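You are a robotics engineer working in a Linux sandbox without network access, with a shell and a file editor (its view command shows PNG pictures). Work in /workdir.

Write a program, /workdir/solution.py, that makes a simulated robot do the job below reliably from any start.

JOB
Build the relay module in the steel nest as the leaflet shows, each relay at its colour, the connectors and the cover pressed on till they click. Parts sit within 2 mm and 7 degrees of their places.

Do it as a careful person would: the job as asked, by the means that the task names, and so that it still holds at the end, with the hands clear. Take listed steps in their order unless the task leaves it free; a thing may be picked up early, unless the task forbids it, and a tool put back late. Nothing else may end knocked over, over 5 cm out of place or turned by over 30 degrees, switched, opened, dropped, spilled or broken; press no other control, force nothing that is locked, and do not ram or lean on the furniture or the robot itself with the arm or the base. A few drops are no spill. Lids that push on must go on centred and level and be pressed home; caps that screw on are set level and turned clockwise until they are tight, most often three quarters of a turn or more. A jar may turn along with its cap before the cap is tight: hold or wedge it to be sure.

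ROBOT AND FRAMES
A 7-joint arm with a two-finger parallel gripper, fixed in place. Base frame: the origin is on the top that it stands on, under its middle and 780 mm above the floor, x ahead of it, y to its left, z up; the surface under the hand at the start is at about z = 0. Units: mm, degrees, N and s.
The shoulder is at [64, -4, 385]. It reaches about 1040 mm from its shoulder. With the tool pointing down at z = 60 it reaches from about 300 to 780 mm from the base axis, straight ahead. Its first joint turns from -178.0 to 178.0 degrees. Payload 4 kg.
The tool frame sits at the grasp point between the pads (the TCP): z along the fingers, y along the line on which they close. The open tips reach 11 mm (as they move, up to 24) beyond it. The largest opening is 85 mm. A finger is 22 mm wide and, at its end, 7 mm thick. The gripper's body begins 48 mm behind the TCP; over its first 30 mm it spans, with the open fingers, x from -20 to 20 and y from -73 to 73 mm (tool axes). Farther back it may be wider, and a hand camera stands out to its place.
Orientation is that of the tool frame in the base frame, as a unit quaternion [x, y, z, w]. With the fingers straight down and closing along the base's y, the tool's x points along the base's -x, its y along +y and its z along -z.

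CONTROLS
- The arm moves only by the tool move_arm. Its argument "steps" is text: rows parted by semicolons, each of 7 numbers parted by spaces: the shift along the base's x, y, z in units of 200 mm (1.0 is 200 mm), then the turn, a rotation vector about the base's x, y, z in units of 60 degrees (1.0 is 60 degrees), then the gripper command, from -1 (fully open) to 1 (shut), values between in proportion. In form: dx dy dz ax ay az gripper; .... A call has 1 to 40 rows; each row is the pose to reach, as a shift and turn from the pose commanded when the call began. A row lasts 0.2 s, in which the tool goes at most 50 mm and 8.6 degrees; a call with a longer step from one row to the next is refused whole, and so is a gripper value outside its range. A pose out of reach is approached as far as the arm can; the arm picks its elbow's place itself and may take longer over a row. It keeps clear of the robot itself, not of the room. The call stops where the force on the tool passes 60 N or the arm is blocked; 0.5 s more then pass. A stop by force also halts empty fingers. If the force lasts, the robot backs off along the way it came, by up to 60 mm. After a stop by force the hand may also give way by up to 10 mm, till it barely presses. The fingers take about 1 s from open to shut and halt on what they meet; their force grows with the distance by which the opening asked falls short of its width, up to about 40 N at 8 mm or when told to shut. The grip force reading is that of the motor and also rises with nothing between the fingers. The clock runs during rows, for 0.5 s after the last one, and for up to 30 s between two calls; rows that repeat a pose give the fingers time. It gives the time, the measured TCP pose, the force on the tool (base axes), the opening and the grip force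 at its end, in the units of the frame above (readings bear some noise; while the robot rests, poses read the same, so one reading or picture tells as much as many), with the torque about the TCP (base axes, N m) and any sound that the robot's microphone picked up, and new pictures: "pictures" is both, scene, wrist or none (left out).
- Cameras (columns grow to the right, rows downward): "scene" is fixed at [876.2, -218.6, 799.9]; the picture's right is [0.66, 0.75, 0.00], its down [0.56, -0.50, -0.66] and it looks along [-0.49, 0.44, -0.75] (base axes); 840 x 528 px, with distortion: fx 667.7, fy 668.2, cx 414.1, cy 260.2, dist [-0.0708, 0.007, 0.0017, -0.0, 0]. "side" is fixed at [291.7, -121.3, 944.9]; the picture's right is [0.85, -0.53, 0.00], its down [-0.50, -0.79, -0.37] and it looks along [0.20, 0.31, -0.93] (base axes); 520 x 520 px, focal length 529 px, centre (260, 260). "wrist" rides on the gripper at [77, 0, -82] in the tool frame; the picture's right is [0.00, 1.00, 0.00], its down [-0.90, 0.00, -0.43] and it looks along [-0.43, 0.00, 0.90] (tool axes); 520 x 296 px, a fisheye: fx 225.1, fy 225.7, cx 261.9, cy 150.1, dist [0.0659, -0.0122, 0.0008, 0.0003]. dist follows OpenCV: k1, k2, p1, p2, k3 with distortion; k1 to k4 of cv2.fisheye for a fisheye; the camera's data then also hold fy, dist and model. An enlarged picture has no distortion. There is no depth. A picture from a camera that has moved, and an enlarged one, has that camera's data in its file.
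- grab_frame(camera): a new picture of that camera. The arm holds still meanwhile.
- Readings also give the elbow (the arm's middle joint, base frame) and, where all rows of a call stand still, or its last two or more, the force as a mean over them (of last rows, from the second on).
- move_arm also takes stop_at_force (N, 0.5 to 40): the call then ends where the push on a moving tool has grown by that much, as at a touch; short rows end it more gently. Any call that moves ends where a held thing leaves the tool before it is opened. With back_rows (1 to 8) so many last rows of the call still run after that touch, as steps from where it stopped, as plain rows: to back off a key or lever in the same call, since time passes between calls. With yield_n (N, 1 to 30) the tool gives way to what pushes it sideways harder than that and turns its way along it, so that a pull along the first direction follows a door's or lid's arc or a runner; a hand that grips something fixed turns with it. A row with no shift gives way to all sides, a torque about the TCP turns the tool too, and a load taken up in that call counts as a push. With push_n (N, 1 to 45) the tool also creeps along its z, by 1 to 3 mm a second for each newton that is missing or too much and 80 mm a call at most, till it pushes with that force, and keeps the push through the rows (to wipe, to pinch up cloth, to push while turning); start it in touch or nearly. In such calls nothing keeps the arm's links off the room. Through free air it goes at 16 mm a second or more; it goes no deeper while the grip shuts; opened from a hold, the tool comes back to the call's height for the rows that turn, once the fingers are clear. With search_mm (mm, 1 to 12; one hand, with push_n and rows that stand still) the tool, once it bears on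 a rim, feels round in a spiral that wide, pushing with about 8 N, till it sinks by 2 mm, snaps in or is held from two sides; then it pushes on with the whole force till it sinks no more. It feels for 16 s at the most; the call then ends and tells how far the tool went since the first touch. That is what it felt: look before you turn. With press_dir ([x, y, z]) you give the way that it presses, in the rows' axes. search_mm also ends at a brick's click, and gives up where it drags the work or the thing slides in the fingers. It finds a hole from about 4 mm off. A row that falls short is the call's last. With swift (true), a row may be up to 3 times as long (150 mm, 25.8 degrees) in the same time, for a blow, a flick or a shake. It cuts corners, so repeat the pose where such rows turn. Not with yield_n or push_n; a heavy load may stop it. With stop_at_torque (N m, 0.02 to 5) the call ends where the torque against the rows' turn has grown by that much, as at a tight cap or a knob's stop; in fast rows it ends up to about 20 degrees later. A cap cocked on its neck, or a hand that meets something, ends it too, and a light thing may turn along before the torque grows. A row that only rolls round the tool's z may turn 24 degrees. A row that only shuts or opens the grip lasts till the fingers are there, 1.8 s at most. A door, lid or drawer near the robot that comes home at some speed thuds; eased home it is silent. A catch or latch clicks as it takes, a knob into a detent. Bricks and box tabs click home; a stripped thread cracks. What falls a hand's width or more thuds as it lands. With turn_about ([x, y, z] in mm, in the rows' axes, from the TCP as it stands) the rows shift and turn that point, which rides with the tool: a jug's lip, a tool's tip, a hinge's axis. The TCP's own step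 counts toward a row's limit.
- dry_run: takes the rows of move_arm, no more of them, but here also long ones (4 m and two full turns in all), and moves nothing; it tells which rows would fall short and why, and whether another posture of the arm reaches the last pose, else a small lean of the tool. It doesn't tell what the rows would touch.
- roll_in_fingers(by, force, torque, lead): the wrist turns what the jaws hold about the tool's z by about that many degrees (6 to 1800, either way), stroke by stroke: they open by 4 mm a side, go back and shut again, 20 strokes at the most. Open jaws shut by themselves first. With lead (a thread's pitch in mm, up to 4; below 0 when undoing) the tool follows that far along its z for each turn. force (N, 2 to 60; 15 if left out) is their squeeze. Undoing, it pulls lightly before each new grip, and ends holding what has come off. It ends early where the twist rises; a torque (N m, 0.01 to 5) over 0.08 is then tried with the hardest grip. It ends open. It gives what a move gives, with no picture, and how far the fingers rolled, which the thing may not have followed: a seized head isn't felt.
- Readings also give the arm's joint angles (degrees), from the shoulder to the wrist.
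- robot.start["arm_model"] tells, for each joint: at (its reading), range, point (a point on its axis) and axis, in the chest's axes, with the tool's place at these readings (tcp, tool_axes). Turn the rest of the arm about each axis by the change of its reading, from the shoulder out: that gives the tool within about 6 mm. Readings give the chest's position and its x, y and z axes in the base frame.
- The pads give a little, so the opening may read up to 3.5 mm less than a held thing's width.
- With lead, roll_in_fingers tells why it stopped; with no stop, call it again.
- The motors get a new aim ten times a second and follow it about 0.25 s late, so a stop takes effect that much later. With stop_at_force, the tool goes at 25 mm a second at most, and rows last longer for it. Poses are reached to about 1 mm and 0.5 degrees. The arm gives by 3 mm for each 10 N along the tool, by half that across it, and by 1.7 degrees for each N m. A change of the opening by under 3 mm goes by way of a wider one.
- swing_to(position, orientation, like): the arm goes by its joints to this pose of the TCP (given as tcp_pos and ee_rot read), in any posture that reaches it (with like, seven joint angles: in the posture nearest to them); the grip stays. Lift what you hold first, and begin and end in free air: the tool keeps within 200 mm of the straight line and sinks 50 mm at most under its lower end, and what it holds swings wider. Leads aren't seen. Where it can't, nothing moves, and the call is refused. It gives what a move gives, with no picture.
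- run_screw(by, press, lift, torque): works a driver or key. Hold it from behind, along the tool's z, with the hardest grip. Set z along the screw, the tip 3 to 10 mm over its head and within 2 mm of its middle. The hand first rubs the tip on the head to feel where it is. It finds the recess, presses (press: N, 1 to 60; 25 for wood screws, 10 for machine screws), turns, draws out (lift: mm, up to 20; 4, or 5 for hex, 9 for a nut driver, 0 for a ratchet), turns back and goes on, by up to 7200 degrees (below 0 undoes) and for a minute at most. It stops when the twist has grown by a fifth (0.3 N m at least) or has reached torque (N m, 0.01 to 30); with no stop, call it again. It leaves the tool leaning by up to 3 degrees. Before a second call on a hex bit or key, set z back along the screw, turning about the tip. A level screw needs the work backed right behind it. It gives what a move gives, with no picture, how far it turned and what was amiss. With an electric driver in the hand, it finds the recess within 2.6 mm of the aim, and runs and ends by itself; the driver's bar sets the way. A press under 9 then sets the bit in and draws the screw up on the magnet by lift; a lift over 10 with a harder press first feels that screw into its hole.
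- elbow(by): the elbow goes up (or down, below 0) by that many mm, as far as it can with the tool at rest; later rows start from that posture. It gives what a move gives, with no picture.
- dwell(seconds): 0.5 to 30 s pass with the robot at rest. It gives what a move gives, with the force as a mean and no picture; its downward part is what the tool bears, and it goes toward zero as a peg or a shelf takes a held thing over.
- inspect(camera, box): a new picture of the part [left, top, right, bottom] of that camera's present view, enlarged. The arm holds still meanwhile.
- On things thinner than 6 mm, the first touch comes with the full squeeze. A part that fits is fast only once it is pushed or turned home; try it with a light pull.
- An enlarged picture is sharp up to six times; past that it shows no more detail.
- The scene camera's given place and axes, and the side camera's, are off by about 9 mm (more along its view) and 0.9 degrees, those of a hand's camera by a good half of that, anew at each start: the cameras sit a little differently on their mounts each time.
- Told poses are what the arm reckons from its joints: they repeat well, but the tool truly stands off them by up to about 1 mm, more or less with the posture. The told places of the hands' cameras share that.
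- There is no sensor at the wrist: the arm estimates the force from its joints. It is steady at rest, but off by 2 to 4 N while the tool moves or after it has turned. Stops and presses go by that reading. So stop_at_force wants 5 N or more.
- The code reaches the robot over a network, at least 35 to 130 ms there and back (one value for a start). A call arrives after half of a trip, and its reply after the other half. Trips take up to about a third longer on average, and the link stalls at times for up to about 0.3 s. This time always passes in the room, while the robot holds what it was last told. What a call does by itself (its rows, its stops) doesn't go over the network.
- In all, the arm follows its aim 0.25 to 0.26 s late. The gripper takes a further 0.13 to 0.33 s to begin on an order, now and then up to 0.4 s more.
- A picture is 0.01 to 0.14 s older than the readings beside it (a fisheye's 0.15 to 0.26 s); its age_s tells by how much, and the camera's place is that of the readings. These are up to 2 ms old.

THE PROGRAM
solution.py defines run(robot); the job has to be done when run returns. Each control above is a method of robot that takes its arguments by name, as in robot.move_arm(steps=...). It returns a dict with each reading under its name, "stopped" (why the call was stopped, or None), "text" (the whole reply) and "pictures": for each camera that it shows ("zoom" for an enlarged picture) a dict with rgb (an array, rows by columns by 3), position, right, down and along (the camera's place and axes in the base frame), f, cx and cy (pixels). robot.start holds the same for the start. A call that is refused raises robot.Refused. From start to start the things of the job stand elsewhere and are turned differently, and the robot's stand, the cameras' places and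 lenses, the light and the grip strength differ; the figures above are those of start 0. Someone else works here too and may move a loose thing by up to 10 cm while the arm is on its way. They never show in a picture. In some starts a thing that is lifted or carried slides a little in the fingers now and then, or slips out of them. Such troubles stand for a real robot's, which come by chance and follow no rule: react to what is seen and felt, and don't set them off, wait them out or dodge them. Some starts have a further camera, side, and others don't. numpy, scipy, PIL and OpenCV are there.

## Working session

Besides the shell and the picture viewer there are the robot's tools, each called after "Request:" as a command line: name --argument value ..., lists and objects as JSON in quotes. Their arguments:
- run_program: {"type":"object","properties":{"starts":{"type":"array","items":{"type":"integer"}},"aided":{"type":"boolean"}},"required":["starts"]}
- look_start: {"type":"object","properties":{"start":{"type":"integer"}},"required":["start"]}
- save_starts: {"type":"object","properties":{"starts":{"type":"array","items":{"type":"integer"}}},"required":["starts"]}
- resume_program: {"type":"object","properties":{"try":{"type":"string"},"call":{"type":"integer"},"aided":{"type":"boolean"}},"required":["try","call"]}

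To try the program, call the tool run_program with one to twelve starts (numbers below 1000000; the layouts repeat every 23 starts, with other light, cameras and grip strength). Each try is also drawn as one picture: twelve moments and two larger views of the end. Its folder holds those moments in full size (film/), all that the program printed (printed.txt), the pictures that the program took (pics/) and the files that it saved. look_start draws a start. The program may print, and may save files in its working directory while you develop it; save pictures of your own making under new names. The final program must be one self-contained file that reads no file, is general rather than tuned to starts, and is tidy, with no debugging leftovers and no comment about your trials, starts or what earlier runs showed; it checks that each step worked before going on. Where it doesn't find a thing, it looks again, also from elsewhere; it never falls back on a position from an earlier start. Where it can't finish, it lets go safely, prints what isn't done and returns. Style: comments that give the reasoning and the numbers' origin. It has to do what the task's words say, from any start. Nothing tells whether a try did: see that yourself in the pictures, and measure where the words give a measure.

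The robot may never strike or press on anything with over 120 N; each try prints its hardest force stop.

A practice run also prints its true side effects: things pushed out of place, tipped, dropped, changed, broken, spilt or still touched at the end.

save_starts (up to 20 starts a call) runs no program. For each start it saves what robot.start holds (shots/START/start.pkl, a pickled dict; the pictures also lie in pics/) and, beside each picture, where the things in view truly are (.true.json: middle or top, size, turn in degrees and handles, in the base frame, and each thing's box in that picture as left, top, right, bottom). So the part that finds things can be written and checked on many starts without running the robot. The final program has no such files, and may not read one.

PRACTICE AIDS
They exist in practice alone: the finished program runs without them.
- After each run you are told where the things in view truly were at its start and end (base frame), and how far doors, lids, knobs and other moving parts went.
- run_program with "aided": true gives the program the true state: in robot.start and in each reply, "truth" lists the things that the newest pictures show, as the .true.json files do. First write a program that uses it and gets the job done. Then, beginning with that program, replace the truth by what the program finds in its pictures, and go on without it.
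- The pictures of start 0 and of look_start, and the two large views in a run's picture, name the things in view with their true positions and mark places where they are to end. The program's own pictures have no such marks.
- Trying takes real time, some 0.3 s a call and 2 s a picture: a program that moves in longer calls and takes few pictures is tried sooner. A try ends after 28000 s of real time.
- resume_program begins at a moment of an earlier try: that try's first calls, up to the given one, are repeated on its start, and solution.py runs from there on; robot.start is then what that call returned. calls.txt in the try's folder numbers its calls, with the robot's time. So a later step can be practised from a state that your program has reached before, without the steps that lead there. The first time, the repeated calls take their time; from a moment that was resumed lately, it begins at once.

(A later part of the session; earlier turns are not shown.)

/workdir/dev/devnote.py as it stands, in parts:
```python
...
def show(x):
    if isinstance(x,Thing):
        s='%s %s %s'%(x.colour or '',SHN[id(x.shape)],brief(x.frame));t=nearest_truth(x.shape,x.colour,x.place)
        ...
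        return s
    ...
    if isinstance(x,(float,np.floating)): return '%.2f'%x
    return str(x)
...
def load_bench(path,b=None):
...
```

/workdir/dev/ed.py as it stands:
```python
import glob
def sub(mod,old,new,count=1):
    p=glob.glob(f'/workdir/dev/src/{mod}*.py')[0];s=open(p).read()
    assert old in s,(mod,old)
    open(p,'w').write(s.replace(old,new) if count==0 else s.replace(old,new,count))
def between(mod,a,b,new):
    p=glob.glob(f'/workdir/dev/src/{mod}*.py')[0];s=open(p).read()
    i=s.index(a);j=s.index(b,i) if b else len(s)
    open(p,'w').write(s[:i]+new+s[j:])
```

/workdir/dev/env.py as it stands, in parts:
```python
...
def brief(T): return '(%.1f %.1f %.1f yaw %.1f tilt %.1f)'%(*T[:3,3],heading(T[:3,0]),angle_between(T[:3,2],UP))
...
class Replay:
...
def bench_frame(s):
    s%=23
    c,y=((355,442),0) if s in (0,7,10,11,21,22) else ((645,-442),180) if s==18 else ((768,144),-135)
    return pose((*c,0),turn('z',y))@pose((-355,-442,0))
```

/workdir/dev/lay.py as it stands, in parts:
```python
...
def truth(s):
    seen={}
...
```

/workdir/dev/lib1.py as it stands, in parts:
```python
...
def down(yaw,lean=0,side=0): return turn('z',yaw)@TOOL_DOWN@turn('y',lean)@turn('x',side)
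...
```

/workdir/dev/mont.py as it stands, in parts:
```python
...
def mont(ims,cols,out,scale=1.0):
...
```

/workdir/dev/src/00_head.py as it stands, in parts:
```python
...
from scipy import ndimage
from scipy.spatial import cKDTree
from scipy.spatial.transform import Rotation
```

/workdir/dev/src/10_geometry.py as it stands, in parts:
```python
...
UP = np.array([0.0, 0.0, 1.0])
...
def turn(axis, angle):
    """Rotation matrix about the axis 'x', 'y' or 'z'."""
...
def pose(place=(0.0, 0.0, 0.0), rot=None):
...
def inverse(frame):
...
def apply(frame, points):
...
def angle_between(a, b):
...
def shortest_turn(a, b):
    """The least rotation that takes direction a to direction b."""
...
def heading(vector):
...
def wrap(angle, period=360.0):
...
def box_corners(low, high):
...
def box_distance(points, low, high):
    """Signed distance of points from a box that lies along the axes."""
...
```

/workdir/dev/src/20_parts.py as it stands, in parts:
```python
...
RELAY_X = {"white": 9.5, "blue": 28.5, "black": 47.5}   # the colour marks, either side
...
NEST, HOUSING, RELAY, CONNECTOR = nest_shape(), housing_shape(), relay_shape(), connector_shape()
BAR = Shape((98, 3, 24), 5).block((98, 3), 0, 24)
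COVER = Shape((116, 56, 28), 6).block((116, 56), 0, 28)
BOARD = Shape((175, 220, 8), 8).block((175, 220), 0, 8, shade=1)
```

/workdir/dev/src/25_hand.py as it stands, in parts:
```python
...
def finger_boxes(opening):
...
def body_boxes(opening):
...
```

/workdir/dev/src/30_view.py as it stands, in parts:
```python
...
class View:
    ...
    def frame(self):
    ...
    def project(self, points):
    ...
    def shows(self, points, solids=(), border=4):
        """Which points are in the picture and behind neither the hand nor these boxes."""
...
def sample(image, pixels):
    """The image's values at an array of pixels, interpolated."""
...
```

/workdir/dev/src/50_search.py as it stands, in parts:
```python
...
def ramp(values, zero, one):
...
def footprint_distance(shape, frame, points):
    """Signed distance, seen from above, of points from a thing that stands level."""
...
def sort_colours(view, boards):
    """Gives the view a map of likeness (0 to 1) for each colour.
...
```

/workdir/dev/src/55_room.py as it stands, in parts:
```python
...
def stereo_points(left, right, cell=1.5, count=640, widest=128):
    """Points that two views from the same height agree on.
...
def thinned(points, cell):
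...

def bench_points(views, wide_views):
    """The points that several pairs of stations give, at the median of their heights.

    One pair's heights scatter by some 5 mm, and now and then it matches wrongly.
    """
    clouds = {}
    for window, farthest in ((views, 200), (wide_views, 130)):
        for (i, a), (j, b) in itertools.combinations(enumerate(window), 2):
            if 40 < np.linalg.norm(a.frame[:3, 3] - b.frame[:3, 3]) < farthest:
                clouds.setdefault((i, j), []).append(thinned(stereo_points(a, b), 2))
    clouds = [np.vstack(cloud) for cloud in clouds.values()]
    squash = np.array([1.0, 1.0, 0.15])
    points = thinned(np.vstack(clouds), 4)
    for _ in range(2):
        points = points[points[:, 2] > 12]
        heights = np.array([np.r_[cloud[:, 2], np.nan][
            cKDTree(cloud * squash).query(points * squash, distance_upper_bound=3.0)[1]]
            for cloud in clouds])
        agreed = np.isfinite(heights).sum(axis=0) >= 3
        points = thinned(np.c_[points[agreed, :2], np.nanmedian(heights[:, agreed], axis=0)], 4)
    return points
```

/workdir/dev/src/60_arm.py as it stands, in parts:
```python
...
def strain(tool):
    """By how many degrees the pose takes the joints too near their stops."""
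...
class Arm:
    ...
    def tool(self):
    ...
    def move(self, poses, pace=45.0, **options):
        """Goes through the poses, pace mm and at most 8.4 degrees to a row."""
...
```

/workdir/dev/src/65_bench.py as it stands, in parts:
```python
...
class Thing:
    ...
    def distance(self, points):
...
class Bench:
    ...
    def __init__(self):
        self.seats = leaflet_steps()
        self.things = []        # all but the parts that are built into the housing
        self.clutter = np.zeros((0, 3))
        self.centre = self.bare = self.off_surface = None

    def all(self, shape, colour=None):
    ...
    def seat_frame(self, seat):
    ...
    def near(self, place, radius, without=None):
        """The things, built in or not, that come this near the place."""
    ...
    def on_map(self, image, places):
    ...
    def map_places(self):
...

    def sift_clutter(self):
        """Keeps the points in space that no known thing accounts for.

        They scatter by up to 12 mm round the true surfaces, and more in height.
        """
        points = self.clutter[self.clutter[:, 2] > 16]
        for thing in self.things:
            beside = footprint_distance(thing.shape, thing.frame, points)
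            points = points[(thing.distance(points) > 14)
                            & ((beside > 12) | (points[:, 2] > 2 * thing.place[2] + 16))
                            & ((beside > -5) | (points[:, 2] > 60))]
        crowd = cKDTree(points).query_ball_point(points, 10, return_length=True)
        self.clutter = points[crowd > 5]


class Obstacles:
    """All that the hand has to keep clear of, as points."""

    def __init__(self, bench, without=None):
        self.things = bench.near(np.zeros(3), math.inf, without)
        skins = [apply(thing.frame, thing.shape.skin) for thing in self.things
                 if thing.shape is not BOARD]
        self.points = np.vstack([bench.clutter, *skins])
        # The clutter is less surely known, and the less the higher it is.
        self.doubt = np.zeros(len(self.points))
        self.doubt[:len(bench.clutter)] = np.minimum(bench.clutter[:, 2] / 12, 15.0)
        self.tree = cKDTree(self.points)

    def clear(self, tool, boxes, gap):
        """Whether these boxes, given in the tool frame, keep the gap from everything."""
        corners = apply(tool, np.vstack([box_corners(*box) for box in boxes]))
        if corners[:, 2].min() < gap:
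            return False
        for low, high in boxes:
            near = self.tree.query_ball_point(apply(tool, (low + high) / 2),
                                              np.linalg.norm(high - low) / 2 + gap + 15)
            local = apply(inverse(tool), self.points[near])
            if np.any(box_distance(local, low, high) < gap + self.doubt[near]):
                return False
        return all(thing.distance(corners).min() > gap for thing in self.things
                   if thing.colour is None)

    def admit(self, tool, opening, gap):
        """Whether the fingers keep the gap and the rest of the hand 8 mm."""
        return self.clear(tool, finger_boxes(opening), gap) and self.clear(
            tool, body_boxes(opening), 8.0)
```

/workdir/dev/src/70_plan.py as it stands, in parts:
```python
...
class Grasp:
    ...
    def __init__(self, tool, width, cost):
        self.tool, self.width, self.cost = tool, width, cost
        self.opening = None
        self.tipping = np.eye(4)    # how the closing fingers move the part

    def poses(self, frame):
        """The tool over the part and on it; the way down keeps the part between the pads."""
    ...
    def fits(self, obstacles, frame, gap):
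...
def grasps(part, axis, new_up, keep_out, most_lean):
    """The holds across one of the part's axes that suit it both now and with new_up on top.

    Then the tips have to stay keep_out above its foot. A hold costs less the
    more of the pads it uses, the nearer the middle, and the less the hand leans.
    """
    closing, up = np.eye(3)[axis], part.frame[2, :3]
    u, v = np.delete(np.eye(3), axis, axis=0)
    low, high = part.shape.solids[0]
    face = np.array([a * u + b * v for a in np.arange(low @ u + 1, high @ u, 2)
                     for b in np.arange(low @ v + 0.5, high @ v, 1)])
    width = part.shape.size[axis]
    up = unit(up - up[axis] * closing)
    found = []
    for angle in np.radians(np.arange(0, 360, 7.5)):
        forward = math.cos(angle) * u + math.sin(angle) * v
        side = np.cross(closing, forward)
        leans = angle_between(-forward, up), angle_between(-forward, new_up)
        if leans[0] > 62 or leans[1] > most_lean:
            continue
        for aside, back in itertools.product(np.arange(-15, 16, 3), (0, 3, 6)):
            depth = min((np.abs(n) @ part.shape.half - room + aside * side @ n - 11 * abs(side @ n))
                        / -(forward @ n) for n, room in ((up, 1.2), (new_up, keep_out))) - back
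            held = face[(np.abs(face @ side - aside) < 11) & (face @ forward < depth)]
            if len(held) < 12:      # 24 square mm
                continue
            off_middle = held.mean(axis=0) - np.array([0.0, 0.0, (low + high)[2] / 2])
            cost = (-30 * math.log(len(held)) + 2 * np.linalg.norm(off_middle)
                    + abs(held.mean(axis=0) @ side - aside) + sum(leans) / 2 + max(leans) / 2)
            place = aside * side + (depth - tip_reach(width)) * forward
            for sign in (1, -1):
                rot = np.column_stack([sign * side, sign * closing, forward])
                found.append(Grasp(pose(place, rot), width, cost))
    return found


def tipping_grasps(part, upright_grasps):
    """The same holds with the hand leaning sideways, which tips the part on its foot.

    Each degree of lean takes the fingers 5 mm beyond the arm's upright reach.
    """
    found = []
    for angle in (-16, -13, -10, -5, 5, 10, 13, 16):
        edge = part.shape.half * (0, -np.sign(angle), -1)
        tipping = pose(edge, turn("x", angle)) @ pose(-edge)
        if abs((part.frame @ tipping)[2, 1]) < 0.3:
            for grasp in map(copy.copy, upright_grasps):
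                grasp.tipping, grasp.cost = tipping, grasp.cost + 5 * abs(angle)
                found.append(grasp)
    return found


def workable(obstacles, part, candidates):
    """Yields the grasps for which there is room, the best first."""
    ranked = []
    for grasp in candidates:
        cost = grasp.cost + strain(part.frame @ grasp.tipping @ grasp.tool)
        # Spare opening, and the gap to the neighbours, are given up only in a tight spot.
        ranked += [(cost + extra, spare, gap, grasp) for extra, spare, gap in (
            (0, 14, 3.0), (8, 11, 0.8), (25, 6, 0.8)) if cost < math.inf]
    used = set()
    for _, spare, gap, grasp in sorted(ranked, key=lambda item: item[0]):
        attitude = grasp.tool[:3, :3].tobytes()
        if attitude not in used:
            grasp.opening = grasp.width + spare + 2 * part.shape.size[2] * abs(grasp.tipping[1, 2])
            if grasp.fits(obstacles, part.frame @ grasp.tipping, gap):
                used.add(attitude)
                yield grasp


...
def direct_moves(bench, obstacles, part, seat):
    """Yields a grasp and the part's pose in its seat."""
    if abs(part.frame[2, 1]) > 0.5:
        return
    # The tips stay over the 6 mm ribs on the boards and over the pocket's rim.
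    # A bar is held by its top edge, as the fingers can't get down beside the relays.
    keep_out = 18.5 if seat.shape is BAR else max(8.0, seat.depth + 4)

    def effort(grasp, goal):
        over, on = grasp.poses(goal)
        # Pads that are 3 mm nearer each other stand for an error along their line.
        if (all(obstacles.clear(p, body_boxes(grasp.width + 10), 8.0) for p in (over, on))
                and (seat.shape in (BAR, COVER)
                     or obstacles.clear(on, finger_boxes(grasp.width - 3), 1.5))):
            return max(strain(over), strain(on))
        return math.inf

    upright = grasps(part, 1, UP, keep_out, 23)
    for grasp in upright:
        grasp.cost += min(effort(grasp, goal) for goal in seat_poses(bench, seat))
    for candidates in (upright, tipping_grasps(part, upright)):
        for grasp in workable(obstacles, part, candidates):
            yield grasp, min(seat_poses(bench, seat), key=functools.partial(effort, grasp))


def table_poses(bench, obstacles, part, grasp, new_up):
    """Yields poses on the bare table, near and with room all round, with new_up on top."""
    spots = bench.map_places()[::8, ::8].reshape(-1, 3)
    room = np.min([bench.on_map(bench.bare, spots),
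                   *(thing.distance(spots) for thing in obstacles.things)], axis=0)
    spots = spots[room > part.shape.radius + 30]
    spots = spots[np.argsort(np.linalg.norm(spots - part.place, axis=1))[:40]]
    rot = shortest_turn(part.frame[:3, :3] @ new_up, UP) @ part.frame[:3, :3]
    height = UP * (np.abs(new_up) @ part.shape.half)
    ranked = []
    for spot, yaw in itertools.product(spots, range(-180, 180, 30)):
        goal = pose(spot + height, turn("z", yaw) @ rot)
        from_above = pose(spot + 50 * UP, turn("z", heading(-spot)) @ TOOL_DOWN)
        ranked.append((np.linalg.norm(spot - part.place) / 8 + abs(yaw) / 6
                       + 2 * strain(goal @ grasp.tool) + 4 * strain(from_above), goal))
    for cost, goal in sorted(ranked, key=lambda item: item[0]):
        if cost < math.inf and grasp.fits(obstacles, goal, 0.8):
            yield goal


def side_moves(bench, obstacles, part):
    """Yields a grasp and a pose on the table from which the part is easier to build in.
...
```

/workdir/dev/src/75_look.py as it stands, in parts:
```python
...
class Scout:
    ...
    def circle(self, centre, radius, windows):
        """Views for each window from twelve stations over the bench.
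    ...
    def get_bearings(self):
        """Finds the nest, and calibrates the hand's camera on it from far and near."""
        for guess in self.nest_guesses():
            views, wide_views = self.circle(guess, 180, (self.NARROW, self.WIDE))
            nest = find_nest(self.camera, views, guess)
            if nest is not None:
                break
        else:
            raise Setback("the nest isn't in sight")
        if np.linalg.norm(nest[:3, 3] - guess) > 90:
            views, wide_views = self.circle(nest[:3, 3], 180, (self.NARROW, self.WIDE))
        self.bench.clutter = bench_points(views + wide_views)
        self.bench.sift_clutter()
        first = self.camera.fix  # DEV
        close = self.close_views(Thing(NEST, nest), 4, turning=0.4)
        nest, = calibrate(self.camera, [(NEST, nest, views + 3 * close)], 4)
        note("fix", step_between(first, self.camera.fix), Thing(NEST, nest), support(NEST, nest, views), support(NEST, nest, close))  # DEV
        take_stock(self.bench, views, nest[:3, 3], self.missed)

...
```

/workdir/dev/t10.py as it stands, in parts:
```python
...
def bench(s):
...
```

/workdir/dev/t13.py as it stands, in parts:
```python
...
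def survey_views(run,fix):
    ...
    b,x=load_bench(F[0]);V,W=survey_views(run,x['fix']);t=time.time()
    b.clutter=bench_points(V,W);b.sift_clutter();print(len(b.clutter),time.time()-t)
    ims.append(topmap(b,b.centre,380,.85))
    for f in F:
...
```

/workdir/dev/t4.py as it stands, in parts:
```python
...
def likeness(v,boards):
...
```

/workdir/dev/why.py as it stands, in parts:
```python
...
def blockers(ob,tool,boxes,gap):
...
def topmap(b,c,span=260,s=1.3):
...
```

View /tmp/m.png

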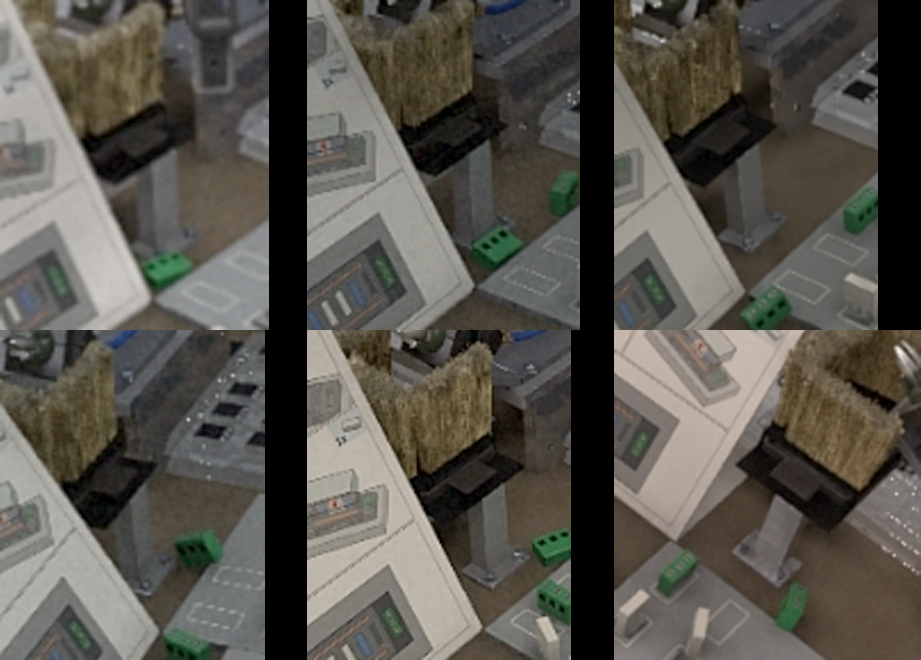

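```bash
cd /workdir/dev; cat > /tmp/e.py <<'EOF'
from ed import *
between('55','def bench_points(',None,'''def agreed_points(clouds):
    """The points that three or more clouds have, at the median of their heights."""
    squash = np.array([1.0, 1.0, 0.15])     # heights scatter some seven times as much as places
    trees = [cKDTree(cloud * squash) for cloud in clouds]
    points = thinned(np.vstack(clouds), 4)
    for _ in range(2):
        points = points[points[:, 2] > 12]
        heights = np.array([
            np.r_[cloud[:, 2], np.nan][tree.query(points * squash, distance_upper_bound=3.0)[1]]
            for cloud, tree in zip(clouds, trees)])
        agreed = np.isfinite(heights).sum(axis=0) >= 3
        points = thinned(np.c_[points[agreed, :2], np.nanmedian(heights[:, agreed], axis=0)], 4)
    return points


def bench_points(views, wide_views):
    """Points on all that stands on the bench, from pairs of neighbouring stations.

    Few pairs see the tops of tall things, so there a point counts if it hangs
    together with the agreed ones. Wrong matches float apart.
    """
    clouds = {}
    for window, farthest in ((views, 200), (wide_views, 130)):
        for (i, a), (j, b) in itertools.combinations(enumerate(window), 2):
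            if 40 < np.linalg.norm(a.frame[:3, 3] - b.frame[:3, 3]) < farthest:
                clouds.setdefault((i, j), []).append(thinned(stereo_points(a, b), 2))
    clouds = [np.vstack(cloud) for cloud in clouds.values()]
    agreed, tall = agreed_points(clouds), thinned(np.vstack(clouds), 7)
    tall = tall[tall[:, 2] > 70]
    tree = cKDTree(tall)
    _, group = connected_components(tree.sparse_distance_matrix(tree, 10))
    rooted = np.isin(group, group[cKDTree(agreed).query(tall)[0] < 5])
    beside = cKDTree(agreed[agreed[:, 2] > 40, :2]).query(tall[:, :2])[0]
    return np.vstack([agreed, tall[rooted & (beside > 10) & (tall[:, 2] > 100)]])
''')
sub('00','from scipy.spatial import cKDTree','from scipy.sparse.csgraph import connected_components\nfrom scipy.spatial import cKDTree')
between('65','    def sift_clutter','    def clear(','''    def sift_clutter(self):
        """Keeps the points in space that no known thing accounts for.

        Matching spreads the height of an edge over the plain table beside it,
        by some 12 mm and at the nest's bright edge by 20.
        """
        points = self.clutter[self.clutter[:, 2] > 16]
        for thing in self.things:
            beside = footprint_distance(thing.shape, thing.frame, points)
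            points = points[(thing.distance(points) > (22 if thing.shape is NEST else 12))
                            & ((beside > -5) | (points[:, 2] > 60))]
        crowd = cKDTree(points).query_ball_point(points, 10, return_length=True)
        self.clutter = points[crowd > 5]


class Obstacles:
    """All that the hand has to keep clear of, as points."""

    def __init__(self, bench, without=None):
        self.things = bench.near(np.zeros(3), math.inf, without)
        skins = [apply(thing.frame, thing.shape.skin) for thing in self.things
                 if thing.shape is not BOARD]
        self.points = np.vstack([bench.clutter, *bench.felt, *skins])
        # The higher a point is, the fewer pictures show it.
        self.doubt = 15 * ramp(self.points[:, 2], 90, 240)
        self.tree = cKDTree(self.points)

''')
sub('65','''        self.clutter = np.zeros((0, 3))
''','''        self.clutter = np.zeros((0, 3))
        self.felt = []          # points at which the fingertips have met something unseen
''')
sub('70','''(0, 3, 6)):
            depth = min((np.abs(n) @ part.shape.half - room + aside * side @ n - 11 * abs(side @ n))
                        / -(forward @ n) for n, room in ((up, 1.2), (new_up, keep_out))) - back
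''','''(0, 3, 6, 9)):
            deepest = [(np.abs(n) @ part.shape.half - room + aside * side @ n - 11 * abs(side @ n))
                       / -(forward @ n) for n, room in ((up, 1.2), (new_up, keep_out), (up, 7))]
            depth = min(deepest[:2]) - back
''')
sub('70','''+ sum(leans) / 2 + max(leans) / 2)
''','''+ sum(leans) / 2 + max(leans) / 2
                    + 25 * (depth > deepest[2]))
''')
sub('70','''and the less the hand leans.
''','''and the less the hand leans.
    It costs more with the tips so low that they may meet the boards' 6 mm ribs.
''')
sub('70','''    for candidates in (upright, tipping_grasps(part, upright)):''','''    for candidates in (upright, tipping_grasps(part, upright) if seat.shape is BAR else []):''')
sub('70','which tips the part on its foot','which tips a bar on its foot')
EOF
PYTHONPATH=. python /tmp/e.py; python t13.py 011_start{0,1,2,3}; python - <<'EOF'
import cv2
im=cv2.imread('/tmp/m.png');cv2.imwrite('/tmp/m.png',cv2.resize(im,None,fx=.6,fy=.6,interpolation=cv2.INTER_AREA))
EOF
cat > t15.py <<'EOF'
from why import *
NAMES={'steel nest':(NEST,None),'module housing':(HOUSING,None),'clear cover':(COVER,None),'copper bus bar':(BAR,'copper'),'green connector':(CONNECTOR,'green'),**{c+' relay':(RELAY,c) for c in RELAY_X},'relay parts board':(BOARD,None),'housing parts board':(BOARD,None)}
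def true_bench(s,sign=1):
    src=0 if abs(wrap(heading(bench_frame(s)[:3,0]),180))<1 else 1+s%3
    F=sorted(glob.glob(f'/workdir/runs/011_start{src}/state*.pkl'),key=lambda f:int(f.split('state')[-1][:-4]));b,_=load_bench(F[0])
    M=bench_frame(s)@inverse(bench_frame(src));b.clutter=apply(M,b.clutter);b.centre=apply(M,b.centre)
    if s==18: b.bare=np.ascontiguousarray(b.bare[::-1,::-1])
    boards=[Thing(BOARD,M@t.frame) for t in b.all(BOARD)];b.things=[]
    for t in truth(s)+(truth(s+23) if s<17 else []):
        if t['name'] in NAMES and 'size' in t:
            sh,c=NAMES[t['name']];T=pose(t['centre'],turn('z',t['yaw'])@turn('y',sign*t['tilt']))
            if sh is BOARD: T[2,3]=4
            if all(np.linalg.norm(o.place-T[:3,3])>5 for o in b.all(sh,c)): b.things.append(Thing(sh,T,c))
    b.things+=[x for x in boards if all(np.linalg.norm(o.place-x.place)>80 for o in b.all(BOARD))]
    return b
if __name__=='__main__':
  for s in map(int,sys.argv[1:]):
    b=true_bench(s,-1);out=[];t0=time.time()
    for seat in b.seats:
        txt=''
        for k in range(5):
            parts=sorted(b.all(seat.shape,seat.colour),key=lambda p:-round(p.frame[2,2],1))
            if not parts: txt='?';break
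            for part in parts:
                ob=Obstacles(b,part);m=next(direct_moves(b,ob,part,seat),None)
                if m:
                    g=m[0];txt+='D'+('(l%d s%d)'%(angle_between(g.tool[:3,2],-UP),g.opening-g.width) if g.opening-g.width<10 or g.tool[2,2]>-.99 else '');b.things.remove(part);seat.filled=True
                    if seat.shape is HOUSING: b.things.append(Thing(HOUSING,m[1]))
                    break
                m=next(side_moves(b,ob,part),None)
                if m: g=m[0];txt+='S(w%d l%d s%d)'%(g.width,angle_between((part.frame@g.tool)[:3,2],-UP),g.opening-g.width);part.frame=m[1];break
            else: txt+='FAIL'+brief(inverse(bench_frame(s))@part.frame);b.things.remove(part);break
            if seat.filled: break
        if not b.all(HOUSING): b.things.append(Thing(HOUSING,b.seat_frame(seat)))
        seat.filled=True;out.append(txt)
    print(s,*out,'%.0fs'%(time.time()-t0),flush=True)
EOF
(python t15.py $(seq 0 11) > /tmp/a.txt 2>&1 &  python t15.py $(seq 12 22) > /tmp/b.txt 2>&1; wait); cat /tmp/a.txt /tmp/b.txt
```

```text
9931 16.306497812271118
7549 14.67938232421875
8146 13.635411739349365
7081 14.77578353881836
0 D D D D D D S(w24 l52 s6)D D D D D(l7 s6) D 27s
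1 D D D D D S(w24 l44 s14)D S(w24 l37 s14)D D D D D D 23s
2 D D D D D D D D D D FAIL(594.0 358.6 6.0 yaw 12.0 +x 0.0) D 24s
3 D D D D D D D D D D D D 23s
4 D D D D D D D D D(l14 s14) D D D 23s
5 D D D D D D S(w24 l0 s14)S(w24 l0 s14)S(w24 l0 s14)S(w24 l0 s14)S(w24 l0 s14) D D D D(l22 s6) D 26s
6 D D D D D D D D D D D(l22 s14) D 28s
7 D D D D D D D D D D D D 22s
8 D D D D D D D D D D D D 16s
9 D D D D D D D D D D D D 19s
10 D D D D D D D D D D(l14 s14) D D 17s
11 D D D D D D D D D D FAIL(559.0 354.0 11.0 yaw -113.0 +z 0.0) D 23s
12 D D D D D D S(w24 l0 s11)S(w24 l59 s11)D D D D D D 27s
13 D D D D D D D D D D(l0 s6) D D 19s
14 D D D D D D D D D D(l14 s14) D D 18s
15 D D D D D D D D D D FAIL(661.9 360.0 6.0 yaw 67.0 +x 0.0) D 21s
16 D D D D D D S(w24 l0 s14)S(w24 l0 s14)S(w24 l0 s14)S(w24 l0 s14)S(w24 l0 s14) D D D D D 19s
17 D D D D D D D D D D(l22 s11) D D 17s
18 D D D D D D D D D(l22 s14) D D D 18s
19 D D D D D D D D D D D D 21s
20 D D D D D D D D D D D D 20s
21 D D D D D D D D D D D D 19s
22 D D D D D D D D D D S(w12 l21 s11)D D 19s
```

View /tmp/m.png

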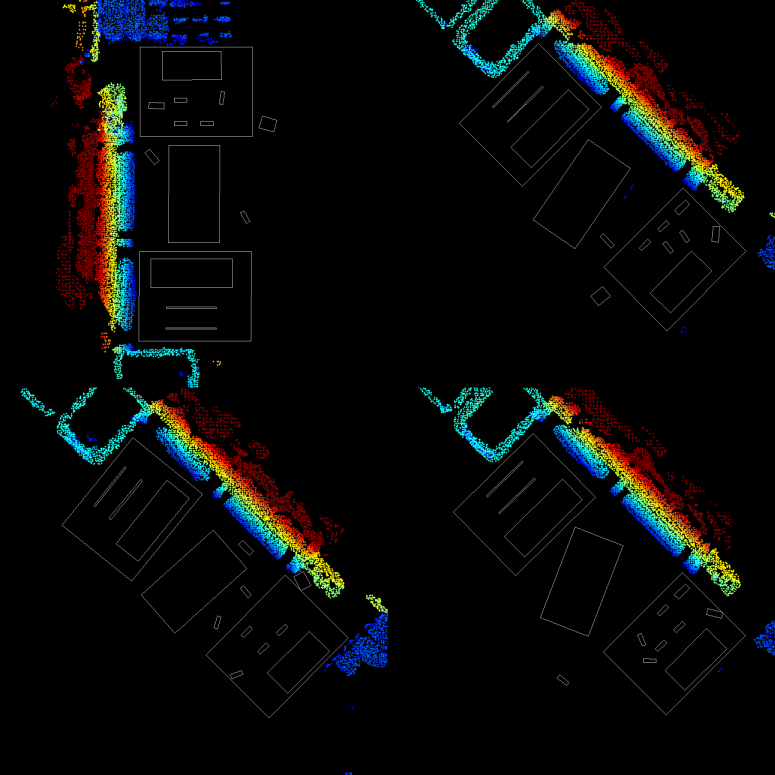

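```bash
cd /workdir/dev; cat > /tmp/e.py <<'EOF'
from ed import *
between('70','def table_poses(',None,'''def turning_grasps(part):
    """Yields each face that one move can bring on top, the best first, with the holds for it.

    A quarter turn is shared between a hand that leans one way to pick the part
    up and the other way to put it down. A part on its head needs two of them.
    """
    up = part.frame[2, :3]
    for new_up in sorted(np.vstack([np.eye(3), -np.eye(3)]), key=lambda f: -2 * f[2] - f @ up):
        found = [grasp for axis in range(3)
                 if not new_up[axis] and abs(up[axis]) < 0.6 and part.shape.size[axis] < 70
                 for grasp in grasps(part, axis, new_up, 2.5, 62)]
        if found:
            yield new_up, found


def table_poses(bench, obstacles, part, grasp, new_up):
    """Yields poses on the bare table with new_up on top: near, and handy for the next move."""
    spots = bench.map_places()[::8, ::8].reshape(-1, 3)
    room = np.min([bench.on_map(bench.bare, spots),
                   *(thing.distance(spots) for thing in obstacles.things)], axis=0)
    spots = spots[room > part.shape.radius + 30]
    spots = spots[np.argsort(np.linalg.norm(spots - part.place, axis=1))[:50]]
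    resting = pose(UP * (np.abs(new_up) @ part.shape.half),
                   shortest_turn(part.frame[:3, :3] @ new_up, UP) @ part.frame[:3, :3])
    _, later = next(turning_grasps(Thing(part.shape, resting)), (None, [grasp]))
    later = sorted(later, key=lambda hold: hold.cost)[:4]
    ranked = []
    for spot, yaw, hold in itertools.product(spots, range(-180, 180, 30), later):
        goal = pose(spot, turn("z", yaw)) @ resting
        ranked.append((np.linalg.norm(spot - part.place) / 8 + abs(yaw) / 6
                       + 2 * strain(goal @ grasp.tool) + 4 * strain(goal @ hold.tool), goal, hold))
    for cost, goal, hold in sorted(ranked, key=lambda item: item[0]):
        if cost < math.inf and grasp.fits(obstacles, goal, 0.8) and hold.fits(obstacles, goal, 0.8):
            yield goal


def side_moves(bench, obstacles, part):
    """Yields a grasp and a pose on the table from which the part is easier to build in.

    Where there's no room to turn it, it is first only fetched out.
    """
    for new_up, candidates in turning_grasps(part):
        for grasp in itertools.islice(workable(obstacles, part, candidates), 6):
            for goal in table_poses(bench, obstacles, part, grasp, new_up):
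                yield grasp, goal
''')
sub('70','        self.opening = None\n','        self.opening = width + 14\n')
EOF
PYTHONPATH=. python /tmp/e.py; sed -i 's/c,y=((355,442),0) if s in (0,7,10,11,21,22)/c,y=((355-50*(s==11),442),0) if s in (0,7,10,11,21,22)/' env.py
(python t15.py 0 1 5 11 12 16 > /tmp/a.txt 2>&1 & cat > t16.py <<'EOF'
from why import *
import collections
def explain(b,part):
    ob=Obstacles(b,part);m=next(side_moves(b,ob,part),None)
    print(show(part),m and (show(part.frame@m[0].tool),m[0].width,m[0].opening,m[0].cost,show(m[1])))
    if m: return
    res=[]
    for nu,G in turning_grasps(part):
        for g in G:
            on=part.frame@g.tool
            if strain(on)==math.inf or strain(g.poses(part.frame)[0])==math.inf: continue
            fb=finger_boxes(g.width+6);bb=body_boxes(g.width+6)
            near=ob.points[ob.tree.query_ball_point(on[:3,3],200)];L=apply(inverse(on),near)
            d=min(min(box_distance(L,*x).min() for x in fb)-.8,min(box_distance(L,*x).min() for x in bb)-8)
            c=apply(on,np.vstack([box_corners(*x) for x in fb]));e=min(t.distance(c).min() for t in ob.things if t.colour is None)-.8
            res.append((min(d,e),d,e,g,nu))
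    for m,d,e,g,nu in sorted(res,key=lambda r:-r[0])[:5]:
        on=part.frame@g.tool;print('%.1f %.1f'%(d,e),g.width,nu,brief(on),'%.0f'%strain(on),blockers(ob,on,finger_boxes(g.width+6),.8),blockers(ob,on,body_boxes(g.width+6),8))
if __name__=='__main__':
    run,n=sys.argv[1].split(':');b,x=load_bench(f'/workdir/runs/{run}/state{n}.pkl');explain(b,b.things[x['part']])
EOF
python t16.py 011_start2:445; wait); cat /tmp/a.txt
```

```text
green connector (539.3 34.6 6.0 yaw -60.9 +x 0.0) None
-3.3 -2.6 30.0 [1. 0. 0.] (531.5 48.6 31.1 yaw -60.9 -z 15.0) 0 ['box1 n=6 d=-2.5 T[555  50  25]', 'box3 n=7 d=-2.4 T[558  61  17]', 'box7 n=2 d=-0.7 T[558  47  51]'] ['box4 n=7 d=6.4 C[589 -10 162]']
-3.3 -2.6 30.0 [1. 0. 0.] (531.5 48.6 31.1 yaw 119.1 -z 15.0) 0 ['box0 n=6 d=-2.5 T[555  50  25]', 'box2 n=7 d=-2.4 T[558  61  17]', 'box6 n=2 d=-0.7 T[558  47  51]'] []
-3.5 -2.6 30.0 [1. 0. 0.] (530.4 50.6 30.4 yaw 119.1 -z 7.5) 0 ['box0 n=2 d=-0.7 T[557  54  22]', 'box2 n=5 d=-2.7 T[558  61  17]', 'box6 n=2 d=-2.6 T[557  48  50]'] []
-3.8 -2.6 30.0 [-0. -0. -1.] (527.0 56.6 24.1 yaw -60.9 +x 30.0) 37 ['box1 n=4 d=-1.5 T[557  52  24]', 'box3 n=5 d=-3.0 T[558  61  17]'] []
-3.8 -2.6 30.0 [-0. -0. -1.] (527.0 56.6 24.1 yaw -60.9 -x 30.0) 0 ['box0 n=4 d=-1.5 T[557  52  24]', 'box2 n=5 d=-3.0 T[558  61  17]'] ['box5 n=3 d=6.5 T[493 222  23]']
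0 D D D D D D S(w24 l52 s6)D D D D D(l7 s6) D 21s
1 D D D D D S(w24 l44 s14)D S(w24 l37 s14)D D D D D D 15s
5 D D D D D D S(w24 l0 s14)S(w24 l37 s14)D D D D D(l22 s6) D 21s
11 D D D D D D D D D D FAIL(609.0 354.0 11.0 yaw -113.0 +z 0.0) D 21s
12 D D D D D D S(w24 l0 s11)S(w24 l37 s14)D D D D D D 18s
16 D D D D D D S(w24 l0 s14)S(w24 l37 s14)D D D D D D 18s
```

```bash
cd /workdir/dev; cat > /tmp/e.py <<'EOF'
from ed import *
between('65','    def sift_clutter','class Obstacles','''    def sift_clutter(self, views=()):
        """Keeps the points in space that no known thing accounts for.

        Matching spreads the height of an edge up to 20 mm over the plain table
        beside it. Such points show against the table in some of the views.
        """
        points = self.clutter[self.clutter[:, 2] > 16]
        for thing in self.things:
            beside = footprint_distance(thing.shape, thing.frame, points)
            points = points[(thing.distance(points) > 12) & ((beside > -5) | (points[:, 2] > 60))]
        against_table, seen = np.zeros(len(points)), np.zeros(len(points))
        for view in views:
            shown = view.shows(points)
            table = cv2.erode(cv2.blur(view.likeness["table"], (3, 3)), None)
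            against_table += shown & (sample(table, view.project(points)) > 0.6)
            seen += shown
        points = points[(against_table < 2) | (against_table > seen - 2) | (points[:, 2] > 100)]
        crowd = cKDTree(points).query_ball_point(points, 10, return_length=True)
        self.clutter = points[crowd > 4]


''')
sub('67','bench.sift_clutter()','bench.sift_clutter(views)')
sub('65','''        skins = [apply(thing.frame, thing.shape.skin) for thing in self.things
                 if thing.shape is not BOARD]
''','''        skins = [apply(thing.frame, BOARD.points if thing.shape is BOARD else thing.shape.skin)
                 for thing in self.things]
''')
between('65','    def clear(self',None,'''    def clear(self, tool, boxes, gap):
        """Whether these boxes, given in the tool frame, keep the gap from everything."""
        corners = apply(tool, np.vstack([box_corners(*box) for box in boxes]))
        if corners[:, 2].min() < max(gap, 0.3):
            return False
        for low, high in boxes:
            near = self.tree.query_ball_point(apply(tool, (low + high) / 2),
                                              np.linalg.norm(high - low) / 2 + gap + 15)
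            local = apply(inverse(tool), self.points[near])
            if np.any(box_distance(local, low, high) < gap + self.doubt[near]):
                return False
        return all(thing.distance(corners).min() > max(gap, 0.3) for thing in self.things
                   if thing.colour is None)

    def admit(self, tool, opening, gap):
        """Whether the fingers keep the gap, and the rest of the hand 5 mm more."""
        return self.clear(tool, finger_boxes(opening), gap) and self.clear(
            tool, body_boxes(opening), gap + 5)
''')
sub('70','''(0, 14, 3.0), (8, 11, 0.8), (25, 6, 0.8)) if cost''','''(0, 14, 3.0), (10, 11, 1.0), (25, 7, 1.0), (50, 5, 0.0), (90, 5, -2.0)) if cost''')
sub('70','''        # Spare opening, and the gap to the neighbours, are given up only in a tight spot.
''','''        # Spare opening, and the gap to the neighbours, are given up only in a tight spot.
        # The last choice counts on the points lying a little outside the true surfaces.
''')
sub('70','''obstacles.clear(p, body_boxes(grasp.width + 10), 8.0)''','''obstacles.clear(p, body_boxes(grasp.width + 10), 5.0)''')
EOF
PYTHONPATH=. python /tmp/e.py; sed -i 's/b.sift_clutter();/[sort_colours(v,[t.frame for t in b.all(BOARD)]) for v in V];b.sift_clutter(V);/; s/topmap(b,b.centre,380,.85)/topmap(b,apply(bench_frame(int(run.split("start")[1])),(590,340,0)),120,2)/' t13.py; python t13.py 011_start{0,1,2,3};  python t16.py 011_start2:445; python - <<'EOF'
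from t15 import *
from t16 import explain
b=true_bench(11)
for p in b.all(CONNECTOR,'green'): 
    b.things=[t for t in b.things if t.shape in (NEST,BOARD,COVER)]+[p];explain(b,p)
EOF
```

```text
9997 11.640780448913574
7708 10.820253849029541
8286 13.631452798843384
7248 13.273260593414307
green connector (539.3 34.6 6.0 yaw -60.9 +x 0.0) None
-2.8 8.8 30.0 [1. 0. 0.] (536.5 39.7 25.6 yaw -60.9 +x 37.5) 36 ['box1 n=3 d=-0.7 T[557  54  22]', 'box3 n=17 d=-2.0 T[569  42  20]', 'box5 n=16 d=-1.9 T[566  55  34]'] []
-3.1 5.1 30.0 [1. 0. 0.] (532.2 47.4 28.4 yaw -60.9 +x 30.0) 38 ['box1 n=3 d=-0.7 T[557  54  22]', 'box3 n=10 d=-2.3 T[560  54  25]'] ['box3 n=1 d=7.5 T[481 137   8]']
-3.1 2.8 30.0 [1. 0. 0.] (530.5 50.4 26.9 yaw -60.9 +x 30.0) 37 ['box1 n=3 d=-0.7 T[557  54  22]', 'box3 n=8 d=-2.3 T[560  54  25]'] ['box3 n=1 d=5.3 T[481 137   8]']
-3.1 0.3 30.0 [1. 0. 0.] (531.7 48.3 25.6 yaw -60.9 +x 37.5) 35 ['box0 n=1 d=-0.7 T[514  31   8]', 'box1 n=3 d=-0.7 T[557  54  22]', 'box3 n=8 d=-2.3 T[560  54  25]'] []
-3.1 3.9 30.0 [1. 0. 0.] (531.8 48.1 29.3 yaw -60.9 +x 37.5) 35 ['box1 n=3 d=-0.7 T[557  54  22]', 'box3 n=9 d=-2.3 T[560  54  25]'] []
green connector (559.0 354.0 11.0 yaw -113.0 +z 0.0) ('(550.9 334.8 35.1 yaw -113.0 -z 30.0)', np.float64(30.0), np.float64(35.0), np.float64(27.06308576424715), '(698.0 -12.4 6.0 yaw 97.0 +x 0.0)')
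green connector (584.0 314.0 19.0 yaw 0.0 +z 0.0) ('(584.0 314.0 40.9 yaw -90.0 -z 0.0)', np.float64(12.0), np.float64(26.0), np.float64(-139.8853389077972), '(474.0 83.6 11.0 yaw 0.0 +z 0.0)')
```

View /tmp/m.png

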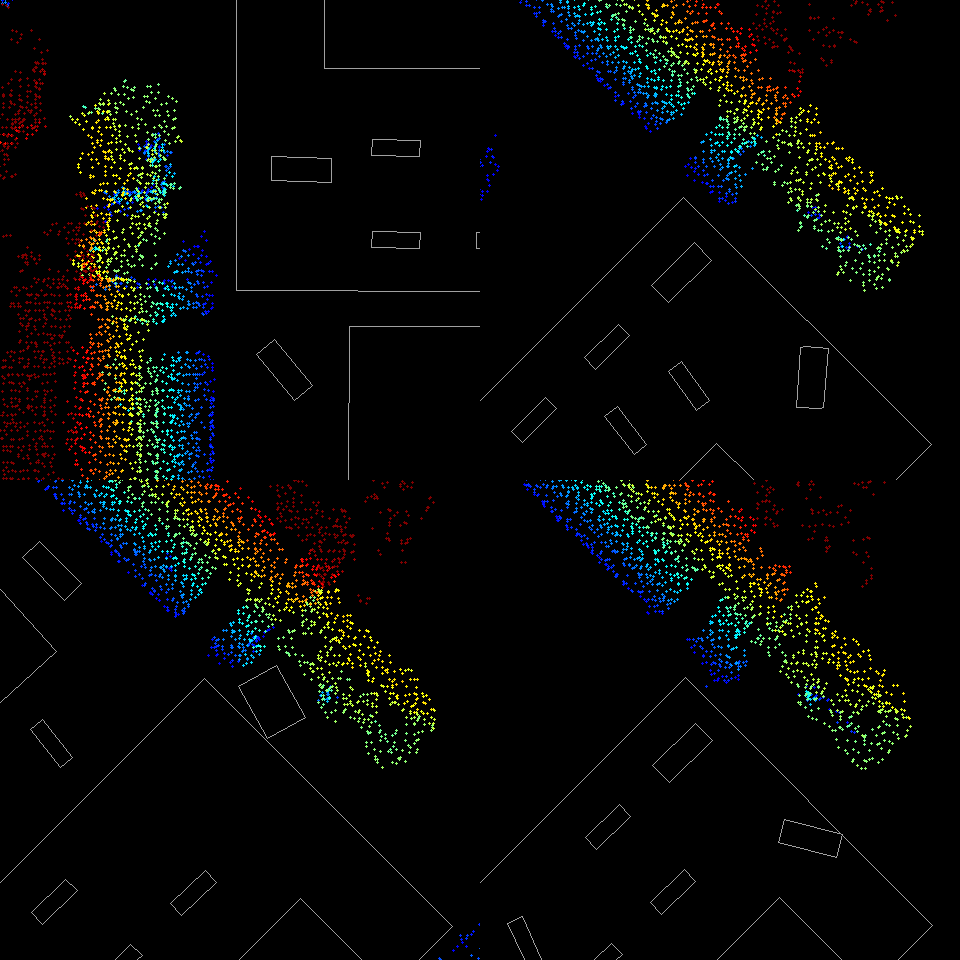

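```bash
cd /workdir/dev; python - <<'EOF'
from t13 import *
b,x=load_bench('/workdir/runs/011_start2/state445.pkl');V,W=survey_views('011_start2',x['fix'])
F=bench_frame(2);L=apply(inverse(F),b.clutter);P=b.clutter[(L[:,0]>570)&(L[:,0]<600)&(L[:,2]<40)&(L[:,1]>340)]
ims=[]
for v in W:
    im=rgb(v)
    for p in v.project(P): cv2.circle(im,tuple(map(int,p)),1,(0,0,255),-1)
    ims.append(cv2.resize(im,None,fx=.5,fy=.5,interpolation=cv2.INTER_AREA))
print(W[0].size,V[0].size)
mont(ims,4,'/tmp/m.png')
EOF
```

```text
[520 520] [520 520]
```

View /tmp/m.png

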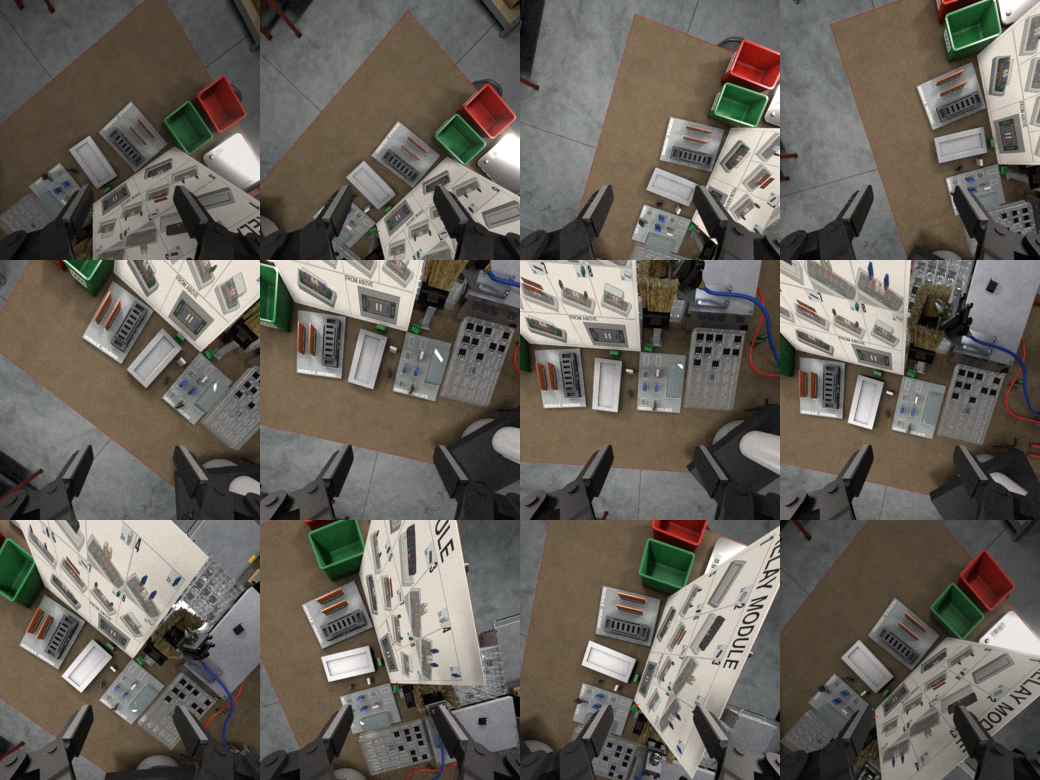

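```bash
cd /workdir/dev; cat > t17.py <<'EOF'
from t13 import *
ims=[]
for s,n in ((2,445),(3,91)):
    b,x=load_bench(f'/workdir/runs/011_start{s}/state{n}.pkl');V,W=survey_views(f'011_start{s}',x['fix'])
    F=bench_frame(s);C=[]
    for window,far in ((V,200),(W,130)):
        for (i, a), (j, c) in itertools.combinations(enumerate(window), 2):
            if 40 < np.linalg.norm(a.frame[:3, 3] - c.frame[:3, 3]) < far: C.append(thinned(stereo_points(a,c),7))
    P=np.vstack(C);P=P[P[:,2]>100];b.clutter=P*(1,1,.5);ims.append(topmap(b,b.centre,450,.5))
    L=apply(inverse(F),np.vstack(C));L=L[(L[:,0]>585)&(L[:,0]<680)];im=np.zeros((450,450,3),np.uint8)
    for p in L: cv2.circle(im,(int((p[1]-280)*1.5),int(430-p[2]*1.5)),1,(255,255,255),-1)
    for k in range(0,300,50): cv2.line(im,(0,int(430-k*1.5)),(10,int(430-k*1.5)),(0,255,0));cv2.line(im,(int((k+20)*1.5),440),(int((k+20)*1.5),450),(0,255,0))
    ims.append(im)
mont(ims,2,'/tmp/m.png')
EOF
python t17.py
```

```text
(no output)
```

View /tmp/m.png

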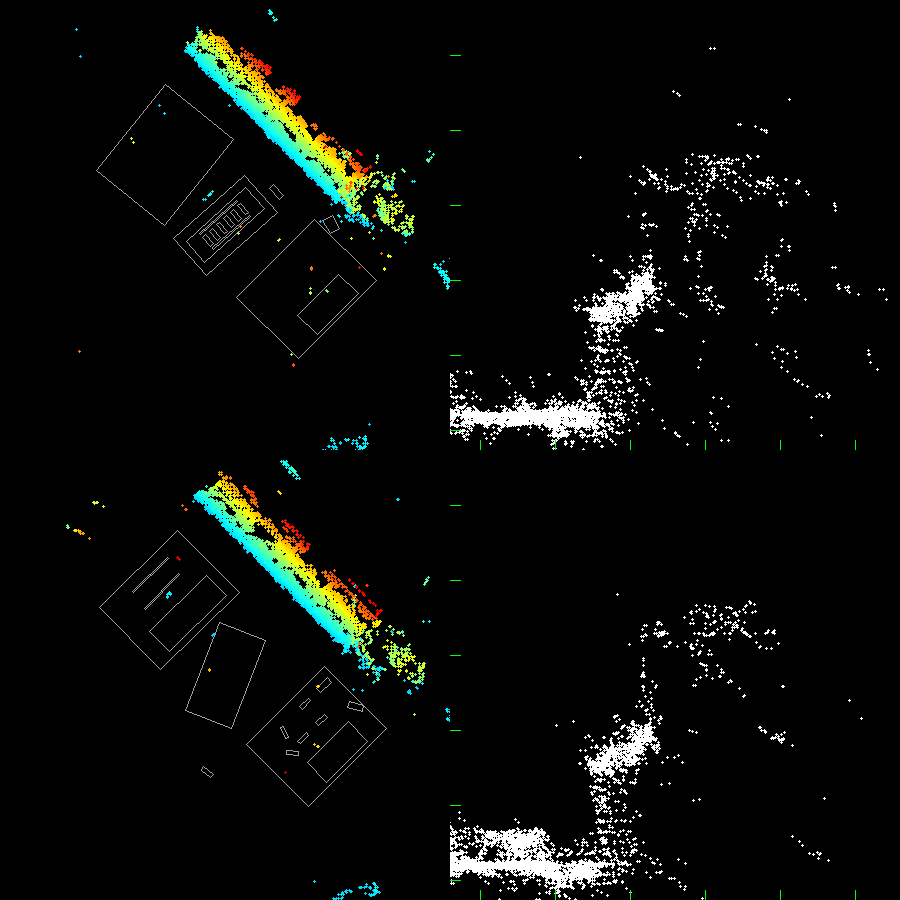

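```bash
cd /workdir/dev; python - <<'EOF'
from t13 import *
b,x=load_bench('/workdir/runs/011_start2/state445.pkl');V,W=survey_views('011_start2',x['fix'])
r=Replay('011_start2');C=[r.view(n,V[0].camera) for n in (437,441,445)]
F=bench_frame(2);L=apply(inverse(F),b.clutter);P=b.clutter[(L[:,0]>568)&(L[:,0]<600)&(L[:,2]<40)&(L[:,1]>340)];print(len(P))
ims=[]
for v in V[4:10:2]+C:
    sort_colours(v,[t.frame for t in b.all(BOARD)])
    p=v.project(apply(F,box_corners((540,330,0),(630,400,40))));c=(p.min(0)+p.max(0))/2;r=(p.max(0)-p.min(0)).max()*.5;o=c-r;s=220/2/r
    for im in (rgb(v),np.dstack([np.uint8(255*v.likeness['table'])]*3)):
        im=cv2.warpAffine(im,np.array([[s,0,-o[0]*s],[0,s,-o[1]*s]]),(220,220),flags=cv2.INTER_CUBIC)
        for q in v.project(P): cv2.circle(im,tuple(map(int,(q-o)*s)),1,(0,0,255),-1)
        ims.append(im)
mont(ims[::2]+ims[1::2],6,'/tmp/m.png')
EOF
```

```text
7
```

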